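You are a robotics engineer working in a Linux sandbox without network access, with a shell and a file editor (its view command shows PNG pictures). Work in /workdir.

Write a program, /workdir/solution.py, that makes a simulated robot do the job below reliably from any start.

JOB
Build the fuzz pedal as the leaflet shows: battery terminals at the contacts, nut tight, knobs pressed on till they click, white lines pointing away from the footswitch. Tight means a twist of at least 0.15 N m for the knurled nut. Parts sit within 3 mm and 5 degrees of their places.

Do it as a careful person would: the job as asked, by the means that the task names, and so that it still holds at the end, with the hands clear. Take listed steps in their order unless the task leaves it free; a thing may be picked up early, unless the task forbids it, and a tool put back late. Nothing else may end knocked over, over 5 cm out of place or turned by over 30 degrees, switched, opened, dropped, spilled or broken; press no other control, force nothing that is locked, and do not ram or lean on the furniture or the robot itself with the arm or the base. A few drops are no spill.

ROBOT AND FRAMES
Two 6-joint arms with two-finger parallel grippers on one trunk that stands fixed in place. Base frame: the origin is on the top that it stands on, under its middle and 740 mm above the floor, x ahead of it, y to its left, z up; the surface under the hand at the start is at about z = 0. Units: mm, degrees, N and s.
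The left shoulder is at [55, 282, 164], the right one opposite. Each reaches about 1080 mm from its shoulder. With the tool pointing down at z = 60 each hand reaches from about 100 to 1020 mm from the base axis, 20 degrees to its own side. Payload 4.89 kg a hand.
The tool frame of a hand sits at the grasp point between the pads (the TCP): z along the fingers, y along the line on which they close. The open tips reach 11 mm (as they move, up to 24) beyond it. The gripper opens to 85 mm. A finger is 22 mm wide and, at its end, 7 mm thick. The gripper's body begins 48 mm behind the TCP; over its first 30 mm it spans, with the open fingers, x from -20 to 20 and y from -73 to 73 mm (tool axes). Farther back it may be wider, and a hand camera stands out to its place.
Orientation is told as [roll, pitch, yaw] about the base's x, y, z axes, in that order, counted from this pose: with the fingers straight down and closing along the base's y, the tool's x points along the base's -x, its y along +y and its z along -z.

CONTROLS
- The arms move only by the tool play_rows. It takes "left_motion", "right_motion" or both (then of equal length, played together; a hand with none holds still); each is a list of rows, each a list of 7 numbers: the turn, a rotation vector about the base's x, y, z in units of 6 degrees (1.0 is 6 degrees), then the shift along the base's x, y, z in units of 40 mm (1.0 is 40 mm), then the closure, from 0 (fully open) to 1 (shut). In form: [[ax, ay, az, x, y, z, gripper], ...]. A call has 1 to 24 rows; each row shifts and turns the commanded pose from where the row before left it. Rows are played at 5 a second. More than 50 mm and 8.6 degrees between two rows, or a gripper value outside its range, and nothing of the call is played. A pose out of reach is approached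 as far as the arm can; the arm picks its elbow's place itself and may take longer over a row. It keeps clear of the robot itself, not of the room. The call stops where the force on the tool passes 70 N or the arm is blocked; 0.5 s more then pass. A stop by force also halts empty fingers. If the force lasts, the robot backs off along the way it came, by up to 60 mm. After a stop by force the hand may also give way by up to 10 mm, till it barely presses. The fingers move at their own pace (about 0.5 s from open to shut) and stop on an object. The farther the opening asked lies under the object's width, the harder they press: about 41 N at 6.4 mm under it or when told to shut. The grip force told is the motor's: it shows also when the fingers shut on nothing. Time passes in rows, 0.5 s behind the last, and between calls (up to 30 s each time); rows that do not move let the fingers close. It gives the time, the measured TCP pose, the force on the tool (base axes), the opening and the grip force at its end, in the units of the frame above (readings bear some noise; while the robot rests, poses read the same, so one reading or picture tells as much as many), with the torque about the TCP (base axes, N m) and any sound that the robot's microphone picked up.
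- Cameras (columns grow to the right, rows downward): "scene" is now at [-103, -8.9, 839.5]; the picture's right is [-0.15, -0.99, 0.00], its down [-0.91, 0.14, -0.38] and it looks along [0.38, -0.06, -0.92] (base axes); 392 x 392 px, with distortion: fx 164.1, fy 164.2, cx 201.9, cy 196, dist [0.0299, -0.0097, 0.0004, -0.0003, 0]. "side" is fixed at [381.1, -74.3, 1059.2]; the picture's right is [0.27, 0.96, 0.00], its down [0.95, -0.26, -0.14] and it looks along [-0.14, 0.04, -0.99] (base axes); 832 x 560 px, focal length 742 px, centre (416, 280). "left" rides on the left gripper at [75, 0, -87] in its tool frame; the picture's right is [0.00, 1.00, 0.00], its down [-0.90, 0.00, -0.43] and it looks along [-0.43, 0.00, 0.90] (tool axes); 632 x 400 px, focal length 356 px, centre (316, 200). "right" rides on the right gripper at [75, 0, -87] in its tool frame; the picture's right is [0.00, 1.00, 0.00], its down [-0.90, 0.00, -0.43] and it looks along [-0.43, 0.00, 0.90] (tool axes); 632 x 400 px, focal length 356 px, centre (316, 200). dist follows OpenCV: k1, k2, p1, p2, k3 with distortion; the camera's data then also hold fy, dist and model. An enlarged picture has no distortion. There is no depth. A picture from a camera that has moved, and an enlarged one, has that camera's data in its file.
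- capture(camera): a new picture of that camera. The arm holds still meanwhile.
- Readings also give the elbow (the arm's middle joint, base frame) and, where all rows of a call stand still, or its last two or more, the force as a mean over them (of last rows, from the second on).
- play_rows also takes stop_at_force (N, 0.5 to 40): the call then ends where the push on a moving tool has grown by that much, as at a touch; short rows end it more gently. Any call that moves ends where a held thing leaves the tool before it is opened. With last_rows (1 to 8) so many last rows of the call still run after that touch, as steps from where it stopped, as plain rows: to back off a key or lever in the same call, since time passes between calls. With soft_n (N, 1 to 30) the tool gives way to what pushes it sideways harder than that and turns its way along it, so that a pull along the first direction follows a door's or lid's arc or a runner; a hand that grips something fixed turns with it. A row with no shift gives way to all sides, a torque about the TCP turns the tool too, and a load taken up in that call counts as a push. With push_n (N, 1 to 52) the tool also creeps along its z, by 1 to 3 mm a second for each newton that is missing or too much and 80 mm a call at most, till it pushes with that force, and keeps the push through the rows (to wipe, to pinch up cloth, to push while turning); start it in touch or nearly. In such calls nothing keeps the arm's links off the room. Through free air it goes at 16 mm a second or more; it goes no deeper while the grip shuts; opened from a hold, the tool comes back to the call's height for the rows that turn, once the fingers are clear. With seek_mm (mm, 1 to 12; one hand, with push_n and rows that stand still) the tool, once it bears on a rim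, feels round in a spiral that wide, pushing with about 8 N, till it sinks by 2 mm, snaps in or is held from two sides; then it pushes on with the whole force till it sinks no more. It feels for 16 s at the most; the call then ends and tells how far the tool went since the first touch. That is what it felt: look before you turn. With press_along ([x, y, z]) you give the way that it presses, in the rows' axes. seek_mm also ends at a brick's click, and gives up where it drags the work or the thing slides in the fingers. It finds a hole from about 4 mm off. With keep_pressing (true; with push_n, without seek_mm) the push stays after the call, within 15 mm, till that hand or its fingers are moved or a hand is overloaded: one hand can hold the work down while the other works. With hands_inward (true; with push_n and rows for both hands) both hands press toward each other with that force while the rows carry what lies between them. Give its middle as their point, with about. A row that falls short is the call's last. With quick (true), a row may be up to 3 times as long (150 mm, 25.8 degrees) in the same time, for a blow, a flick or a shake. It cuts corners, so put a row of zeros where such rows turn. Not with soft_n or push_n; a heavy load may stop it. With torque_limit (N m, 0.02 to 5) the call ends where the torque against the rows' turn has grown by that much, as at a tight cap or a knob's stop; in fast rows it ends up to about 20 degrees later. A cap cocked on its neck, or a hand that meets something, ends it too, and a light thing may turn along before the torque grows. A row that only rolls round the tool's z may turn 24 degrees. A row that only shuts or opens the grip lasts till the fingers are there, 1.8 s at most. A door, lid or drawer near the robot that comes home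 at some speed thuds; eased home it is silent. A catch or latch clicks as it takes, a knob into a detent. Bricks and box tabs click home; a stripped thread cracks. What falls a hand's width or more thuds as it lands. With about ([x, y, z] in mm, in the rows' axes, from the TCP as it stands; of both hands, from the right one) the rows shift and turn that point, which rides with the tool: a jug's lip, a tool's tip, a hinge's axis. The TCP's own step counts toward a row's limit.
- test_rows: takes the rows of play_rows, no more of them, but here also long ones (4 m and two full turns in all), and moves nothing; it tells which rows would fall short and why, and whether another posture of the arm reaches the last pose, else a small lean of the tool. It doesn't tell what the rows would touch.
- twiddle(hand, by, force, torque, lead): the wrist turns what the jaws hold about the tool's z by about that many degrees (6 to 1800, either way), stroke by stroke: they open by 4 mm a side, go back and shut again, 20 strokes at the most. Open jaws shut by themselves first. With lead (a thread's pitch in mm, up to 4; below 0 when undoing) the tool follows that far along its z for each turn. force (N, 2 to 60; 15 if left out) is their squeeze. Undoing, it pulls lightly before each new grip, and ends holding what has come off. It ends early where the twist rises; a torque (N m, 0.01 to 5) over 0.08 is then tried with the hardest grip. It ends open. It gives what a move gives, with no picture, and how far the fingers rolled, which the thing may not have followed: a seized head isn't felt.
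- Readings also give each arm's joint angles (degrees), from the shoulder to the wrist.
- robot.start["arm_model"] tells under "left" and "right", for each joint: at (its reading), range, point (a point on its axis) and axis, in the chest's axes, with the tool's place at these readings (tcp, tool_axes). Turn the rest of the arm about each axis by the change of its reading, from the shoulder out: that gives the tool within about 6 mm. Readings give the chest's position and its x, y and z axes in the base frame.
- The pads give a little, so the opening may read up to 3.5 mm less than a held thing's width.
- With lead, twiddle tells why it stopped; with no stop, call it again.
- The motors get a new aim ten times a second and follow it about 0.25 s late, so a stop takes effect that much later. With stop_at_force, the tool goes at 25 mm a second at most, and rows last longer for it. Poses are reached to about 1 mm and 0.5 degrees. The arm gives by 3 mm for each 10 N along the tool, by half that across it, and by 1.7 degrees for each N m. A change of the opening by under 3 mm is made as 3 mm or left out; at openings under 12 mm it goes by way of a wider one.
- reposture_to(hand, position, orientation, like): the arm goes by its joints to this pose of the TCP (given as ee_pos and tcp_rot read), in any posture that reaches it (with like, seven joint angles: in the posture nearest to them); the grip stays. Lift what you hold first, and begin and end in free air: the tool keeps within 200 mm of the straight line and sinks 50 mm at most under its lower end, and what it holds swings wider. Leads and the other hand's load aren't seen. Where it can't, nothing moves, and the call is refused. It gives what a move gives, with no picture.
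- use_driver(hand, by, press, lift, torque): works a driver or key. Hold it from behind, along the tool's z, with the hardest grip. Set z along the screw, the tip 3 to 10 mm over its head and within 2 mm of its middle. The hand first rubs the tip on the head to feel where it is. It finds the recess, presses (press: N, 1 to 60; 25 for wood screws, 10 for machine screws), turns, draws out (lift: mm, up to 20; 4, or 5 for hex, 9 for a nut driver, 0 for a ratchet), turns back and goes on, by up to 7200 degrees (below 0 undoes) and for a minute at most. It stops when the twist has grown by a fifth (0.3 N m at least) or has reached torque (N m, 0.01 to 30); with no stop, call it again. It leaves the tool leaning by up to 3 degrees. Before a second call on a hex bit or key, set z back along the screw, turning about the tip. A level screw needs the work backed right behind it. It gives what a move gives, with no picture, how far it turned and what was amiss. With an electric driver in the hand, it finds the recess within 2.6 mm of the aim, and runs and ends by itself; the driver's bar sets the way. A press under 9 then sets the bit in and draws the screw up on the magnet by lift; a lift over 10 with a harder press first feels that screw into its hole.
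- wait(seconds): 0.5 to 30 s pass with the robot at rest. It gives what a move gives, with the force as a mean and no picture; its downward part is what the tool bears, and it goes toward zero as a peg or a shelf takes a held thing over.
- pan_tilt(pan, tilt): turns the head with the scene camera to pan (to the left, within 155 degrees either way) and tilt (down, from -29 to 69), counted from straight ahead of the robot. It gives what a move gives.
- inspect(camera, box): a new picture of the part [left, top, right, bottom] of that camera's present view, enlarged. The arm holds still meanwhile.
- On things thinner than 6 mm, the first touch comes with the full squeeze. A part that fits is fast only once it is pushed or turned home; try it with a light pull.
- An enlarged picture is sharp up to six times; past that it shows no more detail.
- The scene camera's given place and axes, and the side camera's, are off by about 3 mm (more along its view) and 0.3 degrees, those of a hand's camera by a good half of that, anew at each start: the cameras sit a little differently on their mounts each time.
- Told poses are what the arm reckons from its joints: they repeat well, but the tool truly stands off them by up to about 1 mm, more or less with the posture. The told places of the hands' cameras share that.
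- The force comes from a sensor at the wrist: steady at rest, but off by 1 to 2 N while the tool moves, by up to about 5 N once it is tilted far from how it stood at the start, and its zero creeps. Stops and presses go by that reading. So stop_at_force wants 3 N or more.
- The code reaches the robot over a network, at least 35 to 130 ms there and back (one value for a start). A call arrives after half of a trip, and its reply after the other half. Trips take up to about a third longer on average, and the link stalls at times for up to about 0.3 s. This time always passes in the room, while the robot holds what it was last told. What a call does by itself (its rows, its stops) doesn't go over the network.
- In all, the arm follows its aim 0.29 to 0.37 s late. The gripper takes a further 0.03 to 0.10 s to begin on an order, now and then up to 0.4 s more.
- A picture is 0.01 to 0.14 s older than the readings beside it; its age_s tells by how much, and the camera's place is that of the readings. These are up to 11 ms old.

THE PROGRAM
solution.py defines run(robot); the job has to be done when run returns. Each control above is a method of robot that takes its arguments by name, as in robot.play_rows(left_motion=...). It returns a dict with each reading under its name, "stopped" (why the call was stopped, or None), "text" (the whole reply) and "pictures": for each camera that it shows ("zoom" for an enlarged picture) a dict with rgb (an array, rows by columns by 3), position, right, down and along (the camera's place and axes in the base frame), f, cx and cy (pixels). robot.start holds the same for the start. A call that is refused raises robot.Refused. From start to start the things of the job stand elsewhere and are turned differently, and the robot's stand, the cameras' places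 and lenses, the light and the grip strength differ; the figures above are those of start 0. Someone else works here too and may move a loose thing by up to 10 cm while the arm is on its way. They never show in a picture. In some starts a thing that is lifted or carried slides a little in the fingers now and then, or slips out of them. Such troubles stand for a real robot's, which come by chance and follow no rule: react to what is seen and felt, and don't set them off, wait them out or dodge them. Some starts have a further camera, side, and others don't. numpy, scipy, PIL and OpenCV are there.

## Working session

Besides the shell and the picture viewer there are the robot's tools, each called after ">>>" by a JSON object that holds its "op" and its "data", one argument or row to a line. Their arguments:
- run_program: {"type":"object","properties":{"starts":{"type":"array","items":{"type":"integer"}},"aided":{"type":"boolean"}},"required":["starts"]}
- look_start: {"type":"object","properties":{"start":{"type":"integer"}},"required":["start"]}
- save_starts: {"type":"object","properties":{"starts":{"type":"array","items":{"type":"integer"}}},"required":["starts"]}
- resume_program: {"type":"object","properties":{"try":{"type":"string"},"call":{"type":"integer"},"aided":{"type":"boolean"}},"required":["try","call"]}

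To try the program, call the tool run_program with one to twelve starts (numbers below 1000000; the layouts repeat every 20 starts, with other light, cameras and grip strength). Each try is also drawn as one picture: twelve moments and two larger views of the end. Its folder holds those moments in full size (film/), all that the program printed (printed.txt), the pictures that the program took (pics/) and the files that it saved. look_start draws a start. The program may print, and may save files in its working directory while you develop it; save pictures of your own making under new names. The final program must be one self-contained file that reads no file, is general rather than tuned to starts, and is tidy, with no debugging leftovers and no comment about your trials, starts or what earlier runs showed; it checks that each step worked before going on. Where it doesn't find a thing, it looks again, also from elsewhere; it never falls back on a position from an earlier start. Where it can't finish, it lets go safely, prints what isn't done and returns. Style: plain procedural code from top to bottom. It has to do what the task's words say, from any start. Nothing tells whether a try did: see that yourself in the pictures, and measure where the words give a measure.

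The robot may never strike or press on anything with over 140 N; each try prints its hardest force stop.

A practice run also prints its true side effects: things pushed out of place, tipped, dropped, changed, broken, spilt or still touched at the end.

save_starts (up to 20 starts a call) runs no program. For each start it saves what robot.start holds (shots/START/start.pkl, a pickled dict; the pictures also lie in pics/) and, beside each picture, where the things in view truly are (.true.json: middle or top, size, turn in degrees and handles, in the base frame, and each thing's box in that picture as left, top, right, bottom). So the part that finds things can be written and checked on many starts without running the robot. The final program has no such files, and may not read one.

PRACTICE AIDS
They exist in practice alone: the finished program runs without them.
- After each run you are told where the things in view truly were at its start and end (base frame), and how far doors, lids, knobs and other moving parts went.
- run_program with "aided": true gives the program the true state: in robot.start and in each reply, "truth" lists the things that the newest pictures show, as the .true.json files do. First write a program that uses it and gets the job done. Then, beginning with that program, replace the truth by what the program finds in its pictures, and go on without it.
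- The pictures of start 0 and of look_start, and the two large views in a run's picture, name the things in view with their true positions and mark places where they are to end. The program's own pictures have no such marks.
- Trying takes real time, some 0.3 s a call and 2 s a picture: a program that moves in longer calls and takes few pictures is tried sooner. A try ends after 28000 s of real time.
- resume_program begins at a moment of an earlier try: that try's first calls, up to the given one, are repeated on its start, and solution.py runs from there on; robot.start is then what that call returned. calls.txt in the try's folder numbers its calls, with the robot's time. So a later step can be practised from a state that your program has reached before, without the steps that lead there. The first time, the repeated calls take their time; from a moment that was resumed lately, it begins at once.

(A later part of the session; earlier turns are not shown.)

```bash
cd /workdir && cat src/p1_geom.py src/p2_motion.py
```

```text
"""Build the fuzz pedal: battery, circuit board, shell, knurled nut and three knobs.

The parts are found with the hand cameras, first by colour and then by fitting their outlines.
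Lengths are in mm, angles in degrees, forces in N, and poses are 4 x 4 matrices. The pedal's own
frame has its origin under the middle of the chassis, y away from the footswitch and z up.
"""
from itertools import product

import cv2
import numpy as np
from numpy.linalg import inv, norm
from scipy.spatial import cKDTree
from scipy.spatial.distance import cdist
from scipy.spatial.transform import Rotation


# ---------------------------------------------------------------------------------------------
# Poses and solids
# ---------------------------------------------------------------------------------------------

RED, GREEN, BLUE, NAVY, GOLD, PALE, DARK = np.array([
    (0.8, -0.45, -0.4), (-0.4, 0.8, -0.45), (-0.7, -0.5, 0.5), (0.9, -2.6, 1.7), (0.7, 0.0, -0.7), (0.8, 0.55, 0.2), (-0.65, -0.65, -0.4)])


def frame(pos=(0, 0, 0), yaw=0.0, turn=None):
    """A pose from a position and either a yaw or a rotation vector."""
    pose = np.eye(4)
    pose[:3, :3] = Rotation.from_rotvec([0, 0, yaw] if turn is None else turn, degrees=True).as_matrix()
    pose[:3, 3] = pos
    return pose


def apply(pose, points):
    return np.asarray(points, float) @ pose[:3, :3].T + pose[:3, 3]


def turn_of(pose):
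    return Rotation.from_matrix(pose[:3, :3]).as_rotvec(degrees=True)


def yaw_of(pose):
    return np.degrees(np.arctan2(pose[1, 0] - pose[0, 1], pose[0, 0] + pose[1, 1]))


def tilt_of(pose):
    return np.degrees(np.arccos(np.clip(pose[2, 2], -1, 1)))


def gap(a, b):
    """The distance and the angle between two poses."""
    return norm(a[:3, 3] - b[:3, 3]), norm(turn_of(inv(a) @ b))


def raised(pose, height):
    return frame((0, 0, height)) @ pose


def wrap(angle):
    return (angle + 180) % 360 - 180


def block(x, y, hx, hy, z0, z1, tint=PALE, corner=0.0, bevel=0.0, weight=1.0, hole=False, lid=False, foot=True):
    """An upright prism over a rounded rectangle, or a hole of that shape.

    tint is the way in which its colour stands out, and its outline counts with that weight in a
    fit. With lid, the whole rim of its near end shows in a picture; without foot, that of its far end does not.
    """
    corner = max(corner, bevel)
    count = int(corner * 1.6) + 2
    arc = (np.arange(count) + 0.5) / count * np.pi / 2
    spokes = np.c_[np.cos(arc), np.sin(arc)]
    rim, normals = [], []
    for quarter, (a, b) in enumerate([(hx, hy), (hy, hx)] * 2):
        turn = frame(yaw=90 * quarter)[:2, :2].T
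        n = int(min(2 * (b - corner) / 0.9, 40))
        side = np.c_[np.full(n, a - bevel), ((np.arange(n) + 0.5) / max(n, 1) * 2 - 1) * (b - corner)]
        rim += [side @ turn, ([a - corner, b - corner] + (corner - bevel) * spokes) @ turn]
        normals += [np.tile([1.0, 0.0], (n, 1)) @ turn, spokes @ turn]
    normals = np.vstack(normals)
    return dict(mid=np.array([x, y, (z0 + z1) / 2]), half=np.array([hx, hy, (z1 - z0) / 2]), tint=tint, corner=corner,
                bevel=bevel, weight=weight, hole=hole, lid=lid, foot=foot, rim=np.vstack(rim) + [x, y],
                normals=-normals if hole else normals, used=(np.abs(normals).max(1) > 0.9999) | (corner >= 1.5))


def rod(x, y, radius, z0, z1, tint=PALE, **looks):
    return block(x, y, radius, radius, z0, z1, tint, corner=radius, **looks)


def shifted(solids, by):
    return [dict(s, mid=s["mid"] + by, rim=s["rim"] + by[:2]) for s in solids]


def skin(solids):
    """Points over the sides of the solids, to keep clear of."""
    points = []
    for s in solids:
        if not s["hole"]:
            rim = (s["rim"] + s["bevel"] * s["normals"])[::2]
            for z in s["mid"][2] + s["half"][2] * np.linspace(1, -1, int(s["half"][2] / 4) + 2):
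                points.append(np.c_[rim, np.full(len(rim), z)])
    return np.vstack(points)


# ---------------------------------------------------------------------------------------------
# The parts
# ---------------------------------------------------------------------------------------------

SWITCH_Y = -38.0
POTS = [(0, -13), (-15, 17), (15, 17)]

SHAPES = {
    "chassis": [block(0, 0, 29, 60, 3, 5.6, corner=4, lid=True, foot=False),
                block(0, SWITCH_Y, 10, 10, 5.6, 34, BLUE, bevel=0.8, foot=False),
                rod(0, SWITCH_Y, 8.5, 34, 36.1, weight=0),
                rod(0, SWITCH_Y, 6, 36.1, 46, foot=False),
                rod(0, SWITCH_Y, 4.85, 46, 56.2, foot=False),
                rod(0, SWITCH_Y, 4, 56.2, 58, weight=0),
                block(0, -6.9, 14, 1.2, 5.6, 14.7, DARK),
                block(0, 48.9, 14, 1.2, 5.6, 14.7, DARK, weight=0.3),
                *[block(x, y, 1.2, 6.8, 5.6, 14.7, DARK) for x in (-15.2, 15.2) for y in (-1.3, 43.3)],
                *[rod(x, y, 2.86, 5.6, 24.6, GOLD, foot=False) for x in (-20, 20) for y in (-7, 49)],
                *[rod(x, y, 1.6, 24.6, 29.9, GOLD, foot=False) for x, y in ((-20, -7), (20, 49))]],
    "battery": [block(0, -7.27, 13.25, 16.97, 0, 17.2, NAVY, bevel=1),
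                block(0, 16.97, 13.25, 7.27, 0, 17.2, bevel=1),
                *[block(x, 25.5, 3.6, 1.25, 5, 12, weight=0) for x in (-6.4, 6.4)]],
    "board": [block(0, 0, 25, 33, 0, 1.6, GREEN, corner=2, lid=True, foot=False),
              *[rod(x, y, 2, 0, 1.6, -GREEN, hole=True, lid=True, foot=False) for x, y in ((-20, -28), (20, 28))],
              *[rod(x, y, 8, 1.6, 10.6, lid=True, foot=False) for x, y in POTS],
              *[rod(x, y, 3, 10.6, 27.6, foot=False) for x, y in POTS],
              *[rod(x, y, 2.4, 27.6, 29.2, weight=0) for x, y in POTS],
              *[block(x, y, 3.5, 4.5, 1.6, 6.6, tint, bevel=0.6)
                for x, y, tint in ((-17, -4, RED), (17, -4, GOLD), (17, -18, DARK))]],
    "shell": [block(0, 0, 29, 60, 0, 33, RED, corner=4, bevel=0.3, foot=False),
              rod(0, SWITCH_Y, 6.5, 30.5, 33, -RED, hole=True),
              *[rod(x, y + 21, 3.8, 30.5, 33, -RED, hole=True) for x, y in POTS]],
    "nut": [rod(0, 0, 11.6, 0, 9.2, lid=True, foot=False),
            rod(0, 0, 6.7, 0, 9.2, DARK, hole=True, lid=True, foot=False)],
    "knob": [rod(0, 0, 8.38, 0, 16.3, DARK, bevel=1),
             block(0, 3.8, 1.05, 3.8, 16.4, 16.7, lid=True, foot=False, weight=3)],
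}


# ---------------------------------------------------------------------------------------------
# The robot's body and the room to keep clear of
# ---------------------------------------------------------------------------------------------

SIDE = {"left": 1, "right": -1}
OTHER = {"left": "right", "right": "left"}
DOWN = np.diag([-1.0, 1.0, -1.0, 1.0])
UP = np.array([0.0, 0.0, 1.0])
OPEN = 85.2
RIGHT_WALL = -540

state = {}


def tool_pose(pos, yaw=0.0, pitch=0.0):
    return frame(pos, yaw) @ frame(turn=(0, pitch, 0)) @ DOWN


def tip_reach(width):
    """How far the fingertips reach beyond the TCP at this opening."""
    return np.interp(width, [0, 17, 34, 51, 68, 85], [23.6, 24.2, 23.0, 20.5, 16.6, 10.7])


def chain(a, b, radius, count):
    """Balls (x, y, z, radius) along a line."""
    return np.c_[np.linspace(a, b, count), np.full(count, radius)]


POST = np.vstack([chain((0, 0, 5), (0, 0, 45), 48, 3), chain((-5, 0, 100), (-103, 0, 760), 22, 28),
                  chain((-110, -12, 85), (58, -12, 85), 16, 12), chain((-110, 12, 85), (58, 12, 85), 16, 12),
                  chain((-103, -40, 830), (-103, 40, 830), 70, 3)])


def posture(hand, tool):
    """The arm with its elbow up for this tool pose, or None out of reach.

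    It gives the heading of the arm, the roll of its last joint, balls over its three stretches, and
    the slack that is left to the limits within which it moves well.
    """
    side, along = SIDE[hand], tool[:3, 2]
    base = np.array([60.0, 420.0 * side, 164.0])
    wrist = tool[:3, 3] - 242 * along
    dx, dy = (wrist - base)[:2]
    if np.hypot(dx, dy) < 150:
        return None
    heading = np.arctan2(dy, dx) + side * np.arcsin(134 / np.hypot(dx, dy))
    ahead = np.array([np.cos(heading), np.sin(heading), 0])
    inward = side * np.array([ahead[1], -ahead[0], 0])
    axis = side * np.cross(inward, along)
    square = norm(axis)
    axis /= square + 1e-9
    bend = wrist - 100 * axis
    out, up = (bend - base) @ ahead, bend[2] - base[2]
    span = np.hypot(out, up)
    if not 120 < span < 815:
        return None
    lift = np.arctan2(up, out) + np.arccos((425 ** 2 + span ** 2 - 392 ** 2) / (850 * span))
    elbow = base + 425 * (np.cos(lift) * ahead + np.sin(lift) * UP)
    roll = np.degrees(np.arctan2(np.cross(axis, tool[:3, 0]) @ along, -axis @ tool[:3, 0]))
    near = np.vstack([chain(base - 150 * UP, base - 130 * UP, 74, 2), chain(base - 90 * UP, base + 15 * UP, 62, 4),
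                      chain(base + 50 * inward, base + 158 * inward, 64, 4),
                      chain(base + 138 * inward, elbow + 138 * inward, 54, 12)])
    middle = np.vstack([chain(elbow + 158 * inward, elbow, 64, 5),
                        chain(elbow + 7 * inward, bend - 127 * inward, 45, 12)])
    far = np.vstack([chain(bend - 145 * inward, bend, 44, 6), chain(bend - 18 * axis, wrist, 44, 5),
                     chain(wrist - 18 * along, wrist + 130 * along, 42, 6)])
    slack = 4 * min(np.hypot(dx, dy) - 165, 100 * (square - 0.3), span - 135, 805 - span, 166 - abs(roll))
    return dict(heading=np.degrees(heading), roll=roll, near=near, middle=middle, far=far, slack=slack)


def hand_balls(width):
    """Balls over the gripper's body with its camera, and over its fingers, in the tool frame."""
    tip, y = tip_reach(width), width / 2
    body = [chain((50, 0, -108), (50, 0, -108), 14, 1), chain((82, -6, -101), (82, 6, -101), 24, 2)]
    fingers = []
    for s in (-1, 1):
        knuckle = (0, s * (43 + 0.12 * width), -68)
        body += [chain((0, 0, -68), knuckle, 22, 3), chain(knuckle, (0, s * (y + 10), tip - 50), 17, 4)]
        fingers += [chain((-7.8, s * (y + 3.5), tip - z), (7.8, s * (y + 3.5), tip - z), 3.7, 5) for z in (3.7, 9, 16, 26)]
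        fingers += [chain((0, s * (y + 7), tip - 18), (0, s * (y + 8), tip - 34), 7, 3)]
    return np.vstack(body), np.vstack(fingers)


def placed(pose, balls):
    return np.c_[apply(pose, balls[:, :3]), balls[:, 3]]


def apart(a, b):
    return (cdist(a[:, :3], b[:, :3]) - a[:, 3:] - b[:, 3]).min()


def whole_arm(hand, tool):
    arm = posture(hand, tool)
    return np.vstack([arm["near"], arm["middle"], arm["far"], placed(tool, np.vstack(hand_balls(OPEN)))])


def room(hand, tools, width=OPEN, load=None, without=None):
    """The least room to spare over these tool poses: for the arm, and from the things on the bench.

    load holds points of a held part in the tool frame; without is a part that does not count.
    """
    body, fingers = hand_balls(width)
    gripper = np.vstack([body, fingers])
    if load is not None:
        gripper = np.vstack([gripper, np.c_[load, np.zeros(len(load))]])
    other = whole_arm(OTHER[hand], state["aim"][OTHER[hand]] if hand == state["hand"] else parking(OTHER[hand]))
    arm_room, grippers, forearms = np.inf, [], []
    for tool in tools:
        arm = posture(hand, tool)
        if arm is None:
            return -np.inf, -np.inf
        own = placed(tool, gripper)
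        every = np.vstack([arm["near"], arm["middle"], arm["far"], own])
        arm_room = min(arm_room, arm["slack"], apart(own, arm["near"]) - 25, apart(arm["far"], arm["near"]) - 30,
                       apart(every, POST) - 12, apart(every, other) - 20,
                       (every[:, 1] - every[:, 3]).min() - RIGHT_WALL, (placed(tool, body) @ [0, 0, 1, -1]).min() - 8,
                       (arm["far"] @ [0, 0, 1, -1]).min() - 40)
        grippers.append(own)
        forearms += [arm["middle"], arm["far"]]
    grippers = np.vstack(grippers)
    front = np.vstack([grippers, *forearms])
    margins = front[:, 3] + np.minimum(front[:, 2] / 4, 10)
    arm_room = min(arm_room, (state["leaflets"].query(front[:, :3], distance_upper_bound=110)[0] - margins).min())
    low = grippers[grippers[:, 2] < 110]
    if len(low) == 0:
        return arm_room, 50.0
    return arm_room, (cdist(low[:, :3], things(without, low[:, :2])) - low[:, 3:]).min(initial=50.0)


def on_bench():
    """The parts on the bench whose place is known."""
    return [part for part in state["parts"] if part["pose"] is not None]


def things(without=None, around=None):
    """Points over all that is known to lie on the bench, or over as much of it as is near these places."""
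    points = np.vstack([state["clutter"], *[apply(p["pose"], p["skin"]) for p in on_bench() if p is not without]])
    if around is not None:
        points = points[cKDTree(around).query(points[:, :2], distance_upper_bound=45)[0] < 45]
    return points


def glide(hand, start, goal, step=38.0):
    """Poses along the straight line to the goal, turning the way round that the last joint allows."""
    ends = [posture(hand, pose) or dict(roll=0, heading=0) for pose in (start, goal)]
    yaws = [yaw_of(pose @ DOWN) for pose in (start, goal)]
    leans = [turn_of(pose @ DOWN @ frame(yaw=-yaw)) for pose, yaw in zip((start, goal), yaws)]
    turn = ends[1]["roll"] + ends[1]["heading"] - ends[0]["roll"] - ends[0]["heading"]
    turn += wrap(yaws[1] - yaws[0] - turn)
    shift = goal[:3, 3] - start[:3, 3]
    count = int(max(norm(shift) / step, (abs(turn) + norm(leans[1] - leans[0])) / 8)) + 1
    return [frame(start[:3, 3] + s * shift, turn=leans[0] + s * (leans[1] - leans[0])) @ frame(yaw=yaws[0] + s * turn) @ DOWN
            for s in np.arange(1, count + 1) / count]


def routes(hand, start, goal, width, load):
    """Clear ways from start to goal, as lists of corner poses: up, across and down, the simplest first.

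    A way may come about as near to things as its ends do, but the arm must have room at the goal.
    """
    at_start, at_goal = (room(hand, [pose], width, load) for pose in (start, goal))
    if at_goal[0] < -3:
        return
    needed = np.min([(0, 6), at_start, at_goal], axis=0) - 2
    hanging = 0 if load is None else max(-(load @ pose[2, :3]).min() for pose in (start, goal))
    for height in (TRAVEL + max(0, hanging - 35), 200, 340):
        first, last = (raised(pose, max(0, height - pose[2, 3])) for pose in (start, goal))
        choices = [[first, last]]
        for x, y in ((290, 0), (330, 260 * SIDE[hand]), (330, -150 * SIDE[hand]), (420, 0), (210, 0)):
            hub_first, hub_last = first.copy(), last.copy()
            hub_first[:2, 3] = hub_last[:2, 3] = x, y
            choices += [[first, hub_last, last], [first, hub_first, last], [first, hub_first, hub_last, last]]
        for choice in choices:
            corners = [start]
            for pose in choice + [goal]:
                if max(gap(corners[-1], pose)) > 0.01:
                    corners.append(pose)
            if all(np.all(room(hand, glide(hand, a, b, 25), width, load) >= needed) for a, b in zip(corners, corners[1:])):
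                yield corners
    if start is not ALOFT and goal is not ALOFT:
        for onward, upward in zip(routes(hand, ALOFT, goal, width, load), routes(hand, start, ALOFT, width, load)):
            yield upward + onward[1:]


# ---------------------------------------------------------------------------------------------
# Moving
# ---------------------------------------------------------------------------------------------

TRAVEL = 105.0
ALOFT = tool_pose((330, -40, 340))


def call(control, **arguments):
    reply = getattr(state["robot"], control)(**arguments)
    if "left_ee_pos" in reply:
        state["reading"] = reply
        state["clicks"] += "snap" in reply["text"]
    return reply


def reading(hand, name):
    return np.array(state["reading"][f"{hand}_{name}"], float)


def measured(hand):
    turn = Rotation.from_euler("xyz", reading(hand, "tcp_rot"), degrees=True).as_rotvec(degrees=True)
    return frame(reading(hand, "ee_pos"), turn=turn) @ DOWN


def rows_for(hand, poses):
    closure = float(np.clip(1 - state["width"][hand] / OPEN, 0, 1))
    poses = [state["aim"][hand], *poses]
    return [[*map(float, turn_of(b @ inv(a)) / 6), *map(float, (b[:3, 3] - a[:3, 3]) / 40), closure]
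            for a, b in zip(poses, poses[1:])]


def play(hand, poses, give=0, **options):
    """Moves the tool through the poses, and tells whether it was not stopped on its way.

    give is how far the tool may be held back by what it touches.
    """
    for i in range(0, len(poses), 24):
        reply = call("play_rows", **{hand + "_motion": rows_for(hand, poses[i:i + 24])}, **options)
        aim, now = poses[i:i + 24][-1], measured(hand)
        short = max(gap(aim, now)) > 2.5 + give
        if reply["stopped"] or short or "push_n" in options:
            aim = now
        elif not give:
            aim = frame(0.7 * aim[:3, 3] + 0.3 * now[:3, 3], turn=0.3 * turn_of(now @ inv(aim))) @ frame(turn=turn_of(aim))
        state["aim"][hand] = aim
        if reply["stopped"] or (short and "push_n" not in options):
            return False
    return True


def move(hand, goal, step=38.0, **options):
    return play(hand, glide(hand, state["aim"][hand], goal, step), **options)


def set_width(hand, width):
    state["width"][hand] = width
    play(hand, [state["aim"][hand]], give=10)


def in_reach(hand, corners):
    """Whether the robot itself finds nothing in the way of a walk through these poses."""
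    poses = [state["aim"][hand]]
    for corner in corners:
        poses += glide(hand, poses[-1], corner, 1000)[::-8][::-1]
    return len(poses) <= 25 and "fall short" not in call("test_rows", **{hand + "_motion": rows_for(hand, poses[1:])})["text"]


def load():
    """Points over the part in the hand, in the tool frame."""
    return apply(state["held"]["in_hand"], state["held"]["skin"][::3]) if state["held"] else None


def travel(hand, goal, then=()):
    """Takes the tool to the goal by a clear route, if the poses in then can be reached from there."""
    for tried, corners in enumerate(routes(hand, state["aim"][hand], goal, max(state["width"][hand], reading(hand, "width")), load())):
        if in_reach(hand, [*corners[1:], *then] or corners):
            return play(hand, [pose for a, b in zip(corners, corners[1:]) for pose in glide(hand, a, b)])
        if tried == 3:
            break
    return False


def parking(hand):
    return tool_pose((45, 180 * SIDE[hand], 705), -60 * SIDE[hand])


def park(hand):
    """Folds the arm up over its shoulder, which leaves the whole bench to the other one."""
    return gap(state["aim"][hand], parking(hand))[0] < 5 or travel(hand, parking(hand))
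```

```bash
cd /workdir && cat src/p3_fit.py
```

```text
# ---------------------------------------------------------------------------------------------
# Pictures, and fitting the outline of a part to them
# ---------------------------------------------------------------------------------------------

LENS = frame((75, 0, -87), turn=(0, -25.53, 0)) @ frame(yaw=90)


def view_from(hand, tool, picture):
    """A picture's optics with the pose of the camera, and with what the hand itself puts in the way."""
    own = [(finger_solids(reading(hand, "width")), tool)]
    if state["held"]:
        own.append((state["held"]["solids"], tool @ state["held"]["in_hand"]))
    return dict(tool=tool, camera=tool @ state["lens"][hand], own=own, f=picture["f"],
                centre=np.array([picture["cx"], picture["cy"]]) - 0.5, size=np.array(picture["rgb"].shape[1::-1]))


def pixels(view, points):
    seen = apply(inv(view["camera"]), points)
    return seen[..., :2] / np.maximum(seen[..., 2:], 1) * view["f"] + view["centre"]


def on_level(view, spots, height):
    """Where the rays through these pixels meet the level plane at that height."""
    spots = np.asarray(spots, float)
    rays = np.concatenate([(spots - view["centre"]) / view["f"], np.ones_like(spots[..., :1])], -1) @ view["camera"][:3, :3].T
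    eye = view["camera"][:3, 3]
    return eye + rays * (height - eye[2]) / np.minimum(rays[..., 2:], -0.05)


def in_picture(view, spots, margin=3):
    return ((spots >= margin) & (spots <= view["size"] - 1 - margin)).all(-1)


def look(hand, around=None):
    """A new view from the hand: all of it, or enlarged around these points."""
    if around is None:
        picture = call("capture", camera=hand)["pictures"][hand]
    else:
        whole = view_from(hand, measured(hand), state["optics"][hand])
        spots, size = pixels(whole, around), whole["size"]
        half = size / 2 * np.clip(((np.ptp(spots, axis=0) + 14) / size).max(), 1 / 6, 1)
        middle = np.clip((spots.min(0) + spots.max(0)) / 2, half, size - half)
        picture = call("inspect", camera=hand, box=[int(round(v)) for v in (*(middle - half), *(middle + half))])["pictures"]["zoom"]
    tone = cv2.GaussianBlur(np.sqrt(picture["rgb"].astype(np.float32) + 4), (0, 0), 1.0)
    return dict(view_from(hand, measured(hand), picture), tone=tone)


def brightness(view, points):
    """The picture's brightness at a table of points."""
    return cv2.remap(view["tone"].mean(2), pixels(view, points).astype(np.float32), None, cv2.INTER_LINEAR)


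def finger_solids(width):
    """What the fingers hide from the hand's camera, in the tool frame."""
    tip, y = tip_reach(width), width / 2
    return [solid for s in (-1, 1) for solid in (
        block(0, s * (y + 3.9), 11.2, 3.9, tip - 38, tip + 0.3), block(0, s * (y + 10), 9, 6, tip - 40, tip - 8),
        block(0, s * (y + 16), 19, 16, tip - 75, tip - 36))]


def hidden(points, eye, solids, margin=0.15):
    """Which of the points are hidden from the eye by one of the solids."""
    ray = (eye - points) / norm(eye - points, axis=1, keepdims=True)
    ray[np.abs(ray) < 1e-9] = 1e-9
    result = np.zeros(len(points), bool)
    for s in solids:
        if s["hole"]:
            continue
        start, half = points - s["mid"], s["half"] + margin
        a, b = (-half - start) / ray, (half - start) / ray
        enter, leave = np.minimum(a, b).max(1), np.maximum(a, b).min(1)
        if s["corner"] == s["half"][0] == s["half"][1]:
            slope = (ray[:, :2] ** 2).sum(1)
            nearest = -(start[:, :2] * ray[:, :2]).sum(1) / slope
            inside = half[0] ** 2 - ((start[:, :2] + nearest[:, None] * ray[:, :2]) ** 2).sum(1)
            run = np.where(inside > 0, np.sqrt(np.abs(inside) / slope), -1e9)
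            enter, leave = np.maximum(enter, nearest - run), np.minimum(leave, nearest + run)
        result |= (leave > np.maximum(enter, 0)) & (leave > 1.2)
    return result


def contour(solid, eye):
    """Points on a solid's outline as seen from the eye, each with the direction across the outline."""
    rim, normals, bevel, mid, half = (solid[key] for key in ("rim", "normals", "bevel", "mid", "half"))
    toward = ((eye[:2] - rim) * normals).sum(1)
    facing = toward > 0
    points, along = [], []
    near = 1 if eye[2] > mid[2] else -1
    for up in (near, -near) if solid["foot"] else (near,):
        z = mid[2] + up * (half[2] - bevel)
        seen = (eye[2] - z) * up > 0
        shown = solid["used"] & ((facing != seen) | (solid["lid"] and seen))
        points.append(np.c_[rim[shown], np.full(shown.sum(), z)])
        along.append(np.c_[-normals[shown, 1], normals[shown, 0], np.zeros(shown.sum())])
    if not solid["hole"] and half[2] > 2:
        heights = mid[2] + np.arange(bevel + 1 - half[2], half[2] - bevel - 0.5, 1.5)
        for i in np.flatnonzero(facing != np.roll(facing, 1)):
            out = normals[i] * abs(toward[i - 1]) + normals[i - 1] * abs(toward[i])
            out /= norm(out)
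            edge = mid[:2] + np.sign(out) * (half[:2] - solid["corner"]) + out * (solid["corner"] - bevel)
            points.append(np.c_[np.tile(edge, (len(heights), 1)), heights])
            along.append(np.tile(UP, (len(heights), 1)))
    points = np.vstack(points)
    across = np.cross(np.vstack(along), eye - points)
    across *= np.where((across * (points - mid)).sum(1) < 0, -1, 1)[:, None] / (norm(across, axis=1, keepdims=True) + 1e-9)
    return points + bevel * across, across


def outline(view, solids, pose, blockers=()):
    """The points of a part's outline that this view shows, with the direction across it, weight and tint.

    blockers are pairs of solids and their pose that may stand in front, as the fingers may.
    """
    eye = view["camera"][:3, 3]
    own_eye = apply(inv(pose), eye)
    rows = []
    for s in solids:
        if s["weight"] > 0:
            points, across = contour(s, own_eye)
            others = [o for o in solids if o is not s and not (s["hole"] and bored(o, s))]
            rows.append(np.c_[points, across, np.tile([s["weight"], *s["tint"]], (len(points), 1))][~hidden(points, own_eye, others)])
    rows = np.vstack(rows)
    points = apply(pose, rows[:, :3])
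    shown = in_picture(view, pixels(view, points))
    for others, place in (*view["own"], *blockers):
        if others is not solids:
            shown &= ~hidden(apply(inv(place), points), apply(inv(place), eye), others, 0.5)
    return points[shown], rows[shown, 3:6] @ pose[:3, :3].T, rows[shown, 6], rows[shown, 7:]


def bored(solid, hole):
    """Whether the hole opens in the top of that solid."""
    return abs(solid["mid"][2] + solid["half"][2] - hole["mid"][2] - hole["half"][2]) < 0.1


def edge_offsets(view, points, across, reach):
    """How far across the outline the picture's best edge lies at each point, and how strong it is."""
    spots = pixels(view, points)
    ways = apply(inv(view["camera"]), points + across)[:, :2] - apply(inv(view["camera"]), points)[:, :2]
    ways /= norm(ways, axis=1, keepdims=True)
    scale = ((pixels(view, points + 0.1 * across) - spots) * ways).sum(1) * 10
    span = int(np.clip(reach * np.median(scale), 2, 60)) + 2
    steps = np.arange(-span, span + 1.0)
    lines = (spots[:, None] + steps[:, None] * ways[:, None]).astype(np.float32)
    profile = cv2.remap(view["tone"], lines[..., 0], lines[..., 1], cv2.INTER_LINEAR, borderMode=cv2.BORDER_REPLICATE)
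    slope = norm(profile[:, 2:] - profile[:, :-2], axis=2) / 2
    peaks = (slope[:, 1:-1] >= slope[:, :-2]) & (slope[:, 1:-1] > slope[:, 2:])
    merit = np.sqrt(slope[:, 1:-1]) * peaks * np.exp(-(steps[2:-2] / span) ** 2)
    best = merit.argmax(1)
    a, b, c = (slope[np.arange(len(points)), best + i] for i in range(3))
    offsets = steps[best + 2] + np.clip(0.5 * (a - c) / np.minimum(a - 2 * b + c, -1e-6), -0.5, 0.5)
    return offsets / scale, b * (merit.max(1) > 0)


def fit(views, solids, pose, leeway, blockers=(), reaches=(3, 2, 1.4, 1, 0.7, 0.7)):
    """Refines a part's pose, and tells what share of its outline then lies on edges in the pictures.

    leeway is how far off the given pose may be, along and about the base's axes.
    """
    first, hold, share = pose, 1 / np.square(leeway), 0.0
    for reach in reaches:
        rows = []
        for view in views:
            points, across, weight, _ = outline(view, solids, pose, blockers)
            if len(points):
                offsets, strength = edge_offsets(view, points, across, reach)
                rows.append(np.c_[across, np.radians(np.cross(points - pose[:3, 3], across)), offsets, weight, strength])
        if sum(map(len, rows)) < 12:
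            return pose, 0.0
        rows = np.vstack(rows)
        slopes, (offsets, weight, strength) = rows[:, :6], rows[:, 6:].T
        trust = 4 * weight * np.clip(strength / 0.4, 0, 1) / (1 + (4 * offsets / reach) ** 2)
        drift = np.r_[pose[:3, 3] - first[:3, 3], turn_of(pose @ inv(first))]
        step = np.linalg.solve(slopes.T @ (slopes * trust[:, None]) + np.diag(hold), slopes.T @ (trust * offsets) - hold * drift)
        pose = frame(pose[:3, 3] + step[:3], turn=step[3:]) @ frame(turn=turn_of(pose))
        share = np.average(np.clip(strength / 0.25, 0, 1) * (np.abs(offsets - slopes @ step) < 0.4), weights=weight)
    return pose, share


def grid(reach, step, axes):
    """Shifts of up to reach along each of the axes."""
    ticks = np.arange(-round(reach / step), round(reach / step) + 1) * step
    return np.stack(np.meshgrid(*[ticks] * len(axes)), -1).reshape(-1, len(axes)) @ np.array(axes)


def scored(views, solids, poses, shifts, step, blockers=()):
    """Each of the poses at the shift where the colours change across its outline as they should, with its score."""
    sums, totals = np.zeros((len(poses), len(shifts))), np.full(len(poses), 10.0)
    for view in views:
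        depth = apply(inv(view["camera"]), poses[0][:3, 3])[2]
        tone = cv2.GaussianBlur(view["tone"], (0, 0), np.clip(0.5 * step * view["f"] / max(depth, 50), 0.5, 12))
        moves = (shifts @ view["camera"][:3, :3]).astype(np.float32)[:, None]
        for i, pose in enumerate(poses):
            points, across, weight, tint = outline(view, solids, pose, blockers)
            if len(points) == 0:
                continue
            few = slice(None, None, len(points) // 200 + 1)
            sides = []
            for side in (-step, step):
                seen = apply(inv(view["camera"]), points + side * across)[few].astype(np.float32) + moves
                spots = (seen[..., :2] * (view["f"] / seen[..., 2:]) + view["centre"]).astype(np.float32)
                sides.append(cv2.remap(tone, spots, None, cv2.INTER_LINEAR, borderMode=cv2.BORDER_REPLICATE))
            sums[i] += np.clip(np.einsum("spc,pc->sp", sides[0] - sides[1], tint[few]) / 1.5, -1, 1) @ weight[few]
            totals[i] += weight[few].sum()
    return [(row.max() / total, frame(shifts[row.argmax()]) @ pose) for row, total, pose in zip(sums, totals, poses)]


def search(*arguments):
    """The scored poses, the best first."""
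    return sorted(scored(*arguments), key=lambda found: -found[0])


FINGERS = [solid for s in (-1, 1) for solid in (block(10.95, s * 46.6, 0.05, 2.53, -26.76, 7.17, weight=2),
                                                block(0, s * 42.62, 11, 0.05, -26.76, 10.7, DARK, foot=False))]


def calibrate(hand):
    """Finds how the camera truly sits on the hand, from its pictures of the open fingers."""
    tool = measured(hand)
    views = [dict(look(hand, apply(tool, [(18, s * 56, -30), (-16, s * 38, 15), (16, s * 48, 15)])), own=[]) for s in (-1, 1)]
    found = search(views, FINGERS, [views[0]["tool"]], grid(8, 1, np.eye(3)), 1)[0][1]
    found, share = fit(views, FINGERS, found, (3, 3, 3, 0.3, 0.3, 0.3), reaches=(1, 0.7, 0.5, 0.4, 0.3))
    if share > 0.5:
        state["lens"][hand] = inv(found) @ views[0]["camera"]
    return share > 0.5
```

```bash
cd /workdir && cat src/p4_find.py
```

```text
# ---------------------------------------------------------------------------------------------
# Finding the parts and the obstacles
# ---------------------------------------------------------------------------------------------

CELL = 3.0
CELLS = np.stack(np.meshgrid(np.arange(-60, 660, CELL), np.arange(-510, 510, CELL), indexing="ij"), -1)
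LEVEL = np.eye(3)[:2]
STILL = np.zeros((1, 3))
LEAFLET_SLOPE, LEAFLET_HEIGHT = 2.75, 270

# The patch that gives a part away: its colour, its area, and its middle in the part's frame.
PATCHES = {"shell": ("red", 8000, (0, 0, 28)), "board": ("green", 3100, (0, 0, 2)), "chassis": ("pale", 7000, (0, 0, 6)),
           "battery": ("pale", 480, (0, 17, 14)), "nut": ("pale", 480, (0, 0, 8)), "knob": ("dark", 290, (0, 0, 9))}
TINTS = {"red": RED, "green": GREEN, "pale": PALE, "dark": DARK}

# The score that a part's outline must reach in a picture. It is high for those that other things look like.
ENOUGH = {"chassis": 0.5, "battery": 0.5, "board": 0.4, "shell": 0.5, "nut": 0.71, "knob": 0.71}

# How a part may lie after a fall: its turns about its x and its y axis.
LEANS = range(-45, 46, 15)
LIES = {"battery": (LEANS[1:-1], range(0, 180, 30)), "board": (LEANS, LEANS), "shell": (LEANS, LEANS),
        "nut": ([0], range(0, 91, 18)), "knob": ([0], range(0, 181, 18))}

# What shows of the round parts when they lie on their side.
SIDEWAYS = {"nut": [rod(0, 0, 11.7, 0, 9.1, 2 * GOLD)], "knob": SHAPES["knob"][:1]}

# Where a part bears a bright mark, which tells its top from its underside.
MARKS = {"battery": (0, -7, 17.2), "knob": (0, 0, 16.4)}

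# The turns of the round parts that look different.
TURNS = {"nut": [0], "knob": range(0, 360, 8)}

OVERVIEWS = [tool_pose((x, y, 340), 0, pitch) for x, y, pitch in (
    (350, 190, 0), (240, 170, 30), (330, -40, 5), (220, -170, 35), (260, -280, 20), (350, -260, 0))]
CLOSER_VIEWS = [tool_pose((x, y, 230), 0, pitch) for x, y, pitch in (
    (350, -340, 0), (260, -250, 35), (350, -110, 0), (220, -90, 35), (220, 110, 35), (350, 110, 0), (350, 300, 0), (280, 260, 35))]


def new_part(name):
    """A part has a pose on the bench if that is known, or else may have one in the hand or a seat on the pedal.

    Once it has been handled, left_at is where a hand last had it.
    """
    return dict(name=name, solids=SHAPES[name], skin=skin(SHAPES[name]), patch=PATCHES[name],
                pose=None, in_hand=None, seat=None, left_at=None, tried=[])


def missing():
    """The loose parts whose place is not known."""
    return [part for part in state["parts"] if all(part[key] is None for key in ("pose", "in_hand", "seat"))]


def corners_of(part, pose, margin):
    low, high = part["skin"].min(0) - margin, part["skin"].max(0) + margin
    return apply(pose, (low + high) / 2 + grid(1, 1, np.diag(high - low) / 2))


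def middle_of(part, pose):
    return corners_of(part, pose, 0).mean(0)


def neighbours(part, pose):
    """The solids of the other parts that stand near enough to hide some of this one."""
    return [(p["solids"], p["pose"]) for p in on_bench() if p is not part and gap(p["pose"], pose)[0] < 130]


def covered(view, bodies, margin):
    """The pixels that are covered by these pairs of solids and their pose."""
    mask = np.zeros(view["size"][::-1], np.uint8)
    for solids, pose in bodies:
        for s in solids:
            points = apply(pose, s["mid"] + grid(1, 1, np.diag(s["half"] + margin)))
            points = points[apply(inv(view["camera"]), points)[:, 2] > 5]
            if len(points) > 2:
                cv2.fillConvexPoly(mask, cv2.convexHull(pixels(view, points).astype(np.int32)), 1)
    return mask > 0


def colours(view):
    """The pixels of each colour that matters, judged against the bench. The hand is left out."""
    sight = ~covered(view, view["own"], 1.5)
    logs = 2 * np.log(view["tone"])
    blue = logs[..., 2] - logs[..., 0]
    logs = logs - np.median(logs[sight & (blue > np.percentile(blue[sight], 80) - 0.25)], axis=0)
    blue, light = logs[..., 2] - logs[..., 0], logs.mean(2)
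    green = 1.5 * (logs[..., 1] - light)
    masks = dict(any=sight, bench=(np.abs(blue) < 0.22) & (np.abs(green) < 0.15) & (light > -1.1) & (light < 0.55),
                 red=blue < -1.3, green=green > 0.3, dark=(light < -0.75) & (blue < -0.18) & (np.abs(green) < 0.2),
                 pale=((blue < -0.25) & (blue > -0.95) & (light > -0.25)) | (light > 0.6))
    return {name: mask & sight for name, mask in masks.items()}


def laid_flat(view, mask, height=0):
    """The cells of the bench that lie under these pixels, if these show things at that height."""
    spots = pixels(view, np.dstack([CELLS, np.full(CELLS.shape[:2], height)])).astype(np.float32)
    return cv2.remap(mask.astype(np.float32), spots, None, cv2.INTER_LINEAR) > 0.5


def spread(cells, reach):
    return cv2.distanceTransform((~cells).astype(np.uint8), cv2.DIST_L2, 5) * CELL <= reach


def behind(bare):
    """The cells beyond the open bench, where the leaflets stand."""
    _, labels, stats, _ = cv2.connectedComponentsWithStats(bare.astype(np.uint8))
    bench = bare & (stats[labels, cv2.CC_STAT_AREA] > 8000 / CELL ** 2)
    return spread(~spread(bench, 60), 60) & (CELLS[..., 0] > 330)


def at_feet(places):
    """Whether these places lie at the foot of an arm or of the robot's post."""
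    return np.any([norm(places - (x, y), axis=-1) < radius for x, y, radius in ((60, 420, 85), (60, -420, 85), (0, 0, 60))], axis=0)


def chart(views):
    """Maps the leaflets, and all else on the bench that is no known part."""
    seen, bare = np.zeros((2, *CELLS.shape[:2]), bool)
    for view in views:
        masks = colours(view)
        seen |= laid_flat(view, masks["any"])
        bare |= laid_flat(view, masks["any"] & (masks["bench"] | covered(view, [(p["solids"], p["pose"]) for p in on_bench()], 3)))
    tall = spread(behind(bare), 25) & ~bare
    low = cv2.morphologyEx((seen & ~bare & ~tall & ~at_feet(CELLS)).astype(np.uint8), cv2.MORPH_OPEN, np.ones((3, 3))) > 0
    rims = CELLS[low & spread(~low, 2 * CELL)]
    state["clutter"] = np.vstack([np.c_[rims, np.full(len(rims), z)] for z in (4, 11, 18)])
    tops = np.dstack([CELLS, np.minimum(np.cumsum(tall, axis=0) * CELL * LEAFLET_SLOPE, LEAFLET_HEIGHT)])[::2, ::2][tall[::2, ::2]]
    columns = np.vstack([tops - depth * UP for depth in np.arange(0, LEAFLET_HEIGHT, 9)])
    state["leaflets"] = cKDTree(columns[columns[:, 2] > 0])


def patches(view, masks, beyond, part):
    """Patches of the part's colour and about its size, the likeliest first: their place, and how unsure it is."""
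    colour, area, middle = part["patch"]
    taken = covered(view, [(p["solids"], p["pose"]) for p in on_bench()], 1.5)
    mask = cv2.morphologyEx((masks[colour] & ~taken).astype(np.uint8), cv2.MORPH_CLOSE, np.ones((3 if area < 1000 else 7,) * 2))
    ground = (masks["bench"] | taken).astype(np.float32)
    found = []
    for rim in cv2.findContours(mask, cv2.RETR_EXTERNAL, cv2.CHAIN_APPROX_SIMPLE)[0]:
        rim = cv2.convexHull(rim)[:, 0]
        hull = on_level(view, rim, middle[2])[:, :2].astype(np.float32)
        size = cv2.contourArea(hull)
        if 0.4 < size / area < 2.6 and in_picture(view, rim, 1).all():
            place = np.array(cv2.minAreaRect(hull)[0])
            ring = place + (hull - place) * (1 + 7 / norm(hull - place, axis=1, keepdims=True))
            ring = np.linspace(ring, np.roll(ring, 1, axis=0), 4)
            ring = pixels(view, np.dstack([ring, np.full(ring.shape[:2], middle[2])])).astype(np.float32)
            alone = cv2.remap(ground, ring, None, cv2.INTER_LINEAR).mean() > (0.55 if area < 1000 else 0.2)
            if alone and not at_feet(place) and cdist([place], beyond).min(initial=99) > CELL:
                found.append((abs(np.log(size / area)), np.r_[place, middle[2]], 4 + abs(size - area) ** 0.5 / 2.5))
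    return [patch[1:] for patch in sorted(found, key=lambda patch: patch[0])]


def resting(part, turn):
    """The part's pose when it is turned like that and touches the bench."""
    return raised(frame(turn=turn), -apply(frame(turn=turn), part["skin"])[:, 2].min())


def levelled(part, pose):
    """The nearest pose in which the part lies flat on the bench."""
    axis = pose[:3, np.abs(pose[2, :3]).argmax()]
    turn = Rotation.align_vectors([UP], [axis * np.sign(axis[2])])[0].as_rotvec(degrees=True)
    lie = resting(part, turn_of(frame(turn=turn) @ pose))
    return frame((middle_of(part, pose) - middle_of(part, lie)) * (1, 1, 0)) @ lie


def toppled(pose):
    return pose[2, 2] < np.abs(pose[2, :3]).max()


def solids_of(part, pose):
    return SIDEWAYS.get(part["name"], part["solids"]) if abs(pose[2, 2]) < 0.7 else part["solids"]


def size_of(part):
    return np.ptp(part["skin"], axis=0).max()


def plain(part, pose):
    """The part's solids without its small details."""
    return [s for s in solids_of(part, pose) if s["half"].max() > size_of(part) / 18]


def leeway_of(part):
    """How a part on the bench may lie otherwise than thought. Only the board may be propped up."""
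    return (5, 5, 3, 6, 6, 8) if part["name"] == "board" else (5, 5, 0.02, 0.02, 0.02, 8)


def distinct(found, count):
    """So many of the best scored poses that are turned differently."""
    chosen = []
    for score, pose in found:
        if len(chosen) < count and all(gap(pose, other)[1] > 25 for _, other in chosen):
            chosen.append((score, pose))
    return chosen


def judge(views, part, pose, blockers):
    """The score of the part's outline at this pose, which is less if much of that is out of sight."""
    solids, shown, whole = solids_of(part, pose), 0, 1
    for view in views:
        shown += outline(view, solids, pose, blockers)[2].sum()
        whole += outline(dict(view, own=(), centre=view["centre"] + 5000, size=view["size"] + 10000), solids, pose)[2].sum()
    return search(views, solids, [pose], STILL, 0.8, blockers)[0][0] * min(1, 1.25 * shown / whole)


def best_fit(views, part, poses, leeway, step, blockers):
    """The best of the poses once each is fitted to the views, with its score. They may be off by about step."""
    reaches = (2 * step, 1.5 * step, step, 1.5, 1, 1)
    fitted = [fit(views, solids_of(part, pose), pose, leeway, blockers, reaches)[0] for _, pose in poses]
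    return max(((judge(views, part, pose, blockers), pose) for pose in fitted), key=lambda found: found[0])


def recognise(hand, part, place, reach):
    """Looks closely at a patch. It gives the part's pose if that stands there."""
    radius = norm(part["skin"][:, :2] - part["patch"][2][:2], axis=1).max()
    views = [look(hand, place + grid(1, 1, LEVEL) * (radius + reach + 6))]
    solids, blockers, step = plain(part, frame()), neighbours(part, frame(place)), np.clip(size_of(part) / 28, 1.0, 4)
    centred = frame(np.multiply(part["patch"][2], (-1, -1, 0)))
    poses = [frame((*place[:2], 0), yaw) @ centred for yaw in TURNS.get(part["name"], range(0, 360, 8))]
    found = distinct(search(views, solids, poses, grid(reach, step, LEVEL), step, blockers), 3)
    if part["name"] == "board":
        leans = [frame((0, 0, 0.55 * tilt), turn=tilt * frame(yaw=way)[:3, 0]) for tilt in (14, 28) for way in range(0, 360, 45)]
        propped = [pose @ lean for _, pose in found for lean in leans]
        found += search(views, solids, propped, grid(12, step, LEVEL), step, blockers)[:3]
    score, pose = best_fit(views, part, found, leeway_of(part), step, blockers)
    return pose if score > ENOUGH[part["name"]] else None


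def scan(hand):
    """Looks in the hand's present view for the missing parts that were never handled, and gives that view."""
    view = look(hand)
    masks = colours(view)
    beyond = CELLS[behind(laid_flat(view, masks["bench"]))]
    missed = set()
    for part in missing():
        if part["name"] not in missed and part["left_at"] is None:
            for place, reach in patches(view, masks, beyond, part)[:3]:
                part["pose"] = recognise(hand, part, place, reach)
                if part["pose"] is not None:
                    break
            else:
                missed.add(part["name"])
    return view


def survey(hand):
    """Finds the loose parts and the obstacles anew from high above."""
    views = []
    for tool in OVERVIEWS if state["aim"][hand][1, 3] > 0 else OVERVIEWS[::-1]:
        if travel(hand, tool):
            if not views:
                for part in on_bench():
                    if part is not state["pedal"] and part["left_at"] is None:
                        part["pose"] = None
            views.append(scan(hand))
    if len(views) == len(OVERVIEWS):
        chart(views)


def known(name):
    return [part for part in on_bench() if part["name"] == name]


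def locate(name):
    """The parts of that name whose place is known. If there is none, it is looked for from high above, then from nearer."""
    if not known(name):
        survey(state["hand"])
    for tool in CLOSER_VIEWS:
        if not known(name) and travel(state["hand"], tool):
            scan(state["hand"])
    return known(name)


def right_way_up(views, pose, mark):
    """The pose, or that pose turned over, whichever puts the mark on the face that shows more of a bright spot.

    A face that no view shows ranks between a blank one and a marked one.
    """
    ways, signs = (pose, pose @ frame((0, 0, mark[2]), turn=(0, 180, 0))), []
    for way in ways:
        contrasts = []
        for view in views:
            sight = apply(inv(way), view["camera"][:3, 3]) - mark
            if sight[2] > 0.33 * norm(sight):
                tone = brightness(view, apply(way, grid(4.5, 0.5, LEVEL) + mark)[None])
                contrasts.append(np.percentile(tone, 95) / np.percentile(tone, 60))
        signs.append(max(contrasts, default=1.3))
    return ways[np.argmax(signs)]


def likeliest_lie(views, part, place):
    """The part's pose with its patch near that place, any way up, that agrees best with all of the views, with its score."""
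    blockers, step, found = neighbours(part, frame(place)), np.clip(size_of(part) / 14, 1.6, 6), []
    for pitch, roll in product(*LIES[part["name"]]):
        lie = frame(turn=(pitch, 0, 0)) @ frame(turn=(0, roll, 0)) @ frame(np.negative(part["patch"][2]))
        poses = [frame(place, yaw) @ lie for yaw in range(0, 360, 15)]
        shifts = grid(6 + 2 * step, step, np.diag([1, 1, 2]))
        shifts = np.unique(np.maximum(shifts, (-99, -99, -apply(poses[0], part["skin"])[:, 2].min())), axis=0)
        found += search(views[::len(views) // 5 + 1], plain(part, lie), poses, shifts, step, blockers)
    found.sort(key=lambda scored: -scored[0])
    score, pose = best_fit(views, part, distinct(found, 6), (8, 8, 8, 15, 15, 15), step, blockers)
    if np.all(np.less(gap(pose, levelled(part, pose)), (4.5, 4))):
        score, pose = best_fit(views, part, [(score, levelled(part, pose))], leeway_of(part), 1, blockers)
    return score, right_way_up(views, pose, MARKS[part["name"]]) if part["name"] in MARKS else pose


def study(hand, part, place):
    """Looks at a place from all round. It gives the part's pose if that lies there."""
    tools = [tool_pose((*place[:2], 150), yaw) @ frame((50, 0, 0)) for yaw in range(-150, 180, 60)]
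    around = place + grid(1, 1, np.eye(3)) * (12 + 0.7 * size_of(part))
    views = [look(hand, around) for tool in tools if travel(hand, tool)]
    score, pose = likeliest_lie(views, part, place) if len(views) > 1 else (0, None)
    return pose if score > 0.5 else None


def suspects(views, part):
    """Places on and above the bench where the views agree on a patch of the part's colour, the likeliest first."""
    colour, area, _ = part["patch"]
    alike = [([s for s in p["solids"] if s["tint"] @ TINTS[colour] > 0.4], p["pose"]) for p in on_bench()]
    masks = [(view, colours(view), ~covered(view, alike, 1.5)) for view in views]
    from_leaflets = state["leaflets"].query(np.dstack([CELLS, np.zeros(CELLS.shape[:2])]))[0]
    heights, size, votes = np.arange(6, 85, 6), int(area ** 0.5 / CELL) | 1, []
    for height in heights:
        seen = sum(laid_flat(view, mask["any"], height) for view, mask, _ in masks)
        share = sum(laid_flat(view, mask[colour] & unknown, height) for view, mask, unknown in masks) / (seen + 0.7)
        share *= from_leaflets > 4 + 0.6 * height
        votes.append(cv2.blur(share, (size, size)) - 2.4 * cv2.blur(share, (3 * size, 3 * size)))
    spots = np.dstack([CELLS, heights[np.argmax(votes, axis=0)]])
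    merit = np.max(votes, axis=0) * ~at_feet(CELLS) * np.all(np.abs(CELLS - (280, 0)) < (310, 480), axis=-1)
    if part["left_at"] is not None:
        merit /= 1 + (norm(CELLS - part["left_at"], axis=-1) / 200) ** 2
    places = []
    while merit.max() > 0.04 and len(places) < 6:
        places.append(spots.reshape(-1, 3)[merit.argmax()])
        merit *= norm(CELLS - places[-1][:2], axis=-1) > 0.6 * size_of(part) + 10
    return places


def hunt(hand, part, tools):
    """Looks from these tool poses for a part that may have fallen, and may lie any way up and on other things."""
    set_width(hand, OPEN)
    views = [look(hand) for tool in tools if travel(hand, tool)]
    places, pedal = suspects(views, part) if views else [], state["pedal"]["pose"]
    if part["name"] == "battery" and pedal is not None:
        places += list(apply(pedal, [(0, y, 22) for y in (35, 5, -25)]))
    for place in places:
        part["pose"] = study(hand, part, place)
        if part["pose"] is not None:
            part["left_at"] = part["pose"][:2, 3]
            break
    if len(views) >= len(OVERVIEWS) and part["pose"] is not None:
        chart(views)


def along_line(view, pose):
    """A knob's pose turned to the middle of its white line, as found on a row of cuts across that."""
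    across, along = np.meshgrid(np.arange(-2.5, 2.51, 0.1), np.arange(1, 6.6, 0.5))
    tone = brightness(view, apply(pose, np.dstack([across, along, np.full_like(along, 16.6)])))
    white = np.clip((tone - tone.min(1, keepdims=True)) / (np.ptp(tone, axis=1, keepdims=True) + 1e-6), 0.3, 0.7) - 0.299
    return pose @ frame(yaw=-np.degrees(np.polyfit(along[:, 0], (white * across).sum(1) / white.sum(1), 1)[0]))


def examine(hand, part, poses, leeway, shifts=STILL):
    """Looks closely for the part near one of the poses, the likeliest first. It gives the pose that it has there, or None."""
    solids, blockers = solids_of(part, poses[0]), neighbours(part, poses[0])
    view = look(hand, corners_of(part, poses[0], np.abs(shifts).max() + 4))
    best = search([view], solids, poses, shifts, 1, blockers)[0][1]
    found = []
    for start in [poses[0], best] if max(gap(poses[0], best)) > 0.1 else [best]:
        pose, share = fit([view], solids, start, leeway, blockers, (2, 1.4, 1, 0.7, 0.7, 0.7))
        found.append((share + search([view], solids, [pose], STILL, 0.8, blockers)[0][0], share, pose))
    merit, share, pose = max(found, key=lambda fitted: fitted[0])
    if part["name"] == "knob" and not toppled(pose):
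        pose = along_line(view, along_line(view, pose))
    return pose if merit > 0.95 or share > 0.75 else None


def still_there(hand, part):
    """Whether a part on the bench lies about where it is thought to. Its pose is corrected, or else forgotten."""
    turns = [0] if toppled(part["pose"]) else TURNS.get(part["name"], [0, -5, 5, 180])
    poses = [part["pose"] @ frame(yaw=yaw) for yaw in turns]
    part["pose"] = examine(hand, part, poses, leeway_of(part), grid(8, 1, LEVEL))
    return part["pose"] is not None


def vantage(hand, part, tool):
    """A pose above the given one, and turned like it, from which the camera sees most of that part."""
    choices = []
    for x, y in [(x, y) for x in (0, -25, 25, -50, 50) for y in (0, -40, 40, -80, 80)]:
        place = part["pose"][:3, 3] + tool[:3, :3] @ (x, y, 0)
        pose = frame((*(place - tool[:3, 3])[:2], 135 - tool[2, 3])) @ tool
        shown = outline(view_from(hand, pose, state["optics"][hand]), part["solids"], part["pose"])[2].sum()
        choices.append((shown * (1 - np.hypot(x, y) / 400), pose))
    for _, pose in sorted(choices, key=lambda choice: -choice[0]):
        if min(room(hand, [pose], reading(hand, "width"), load())) > 0:
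            return pose
    return raised(tool, 135 - tool[2, 3])
```

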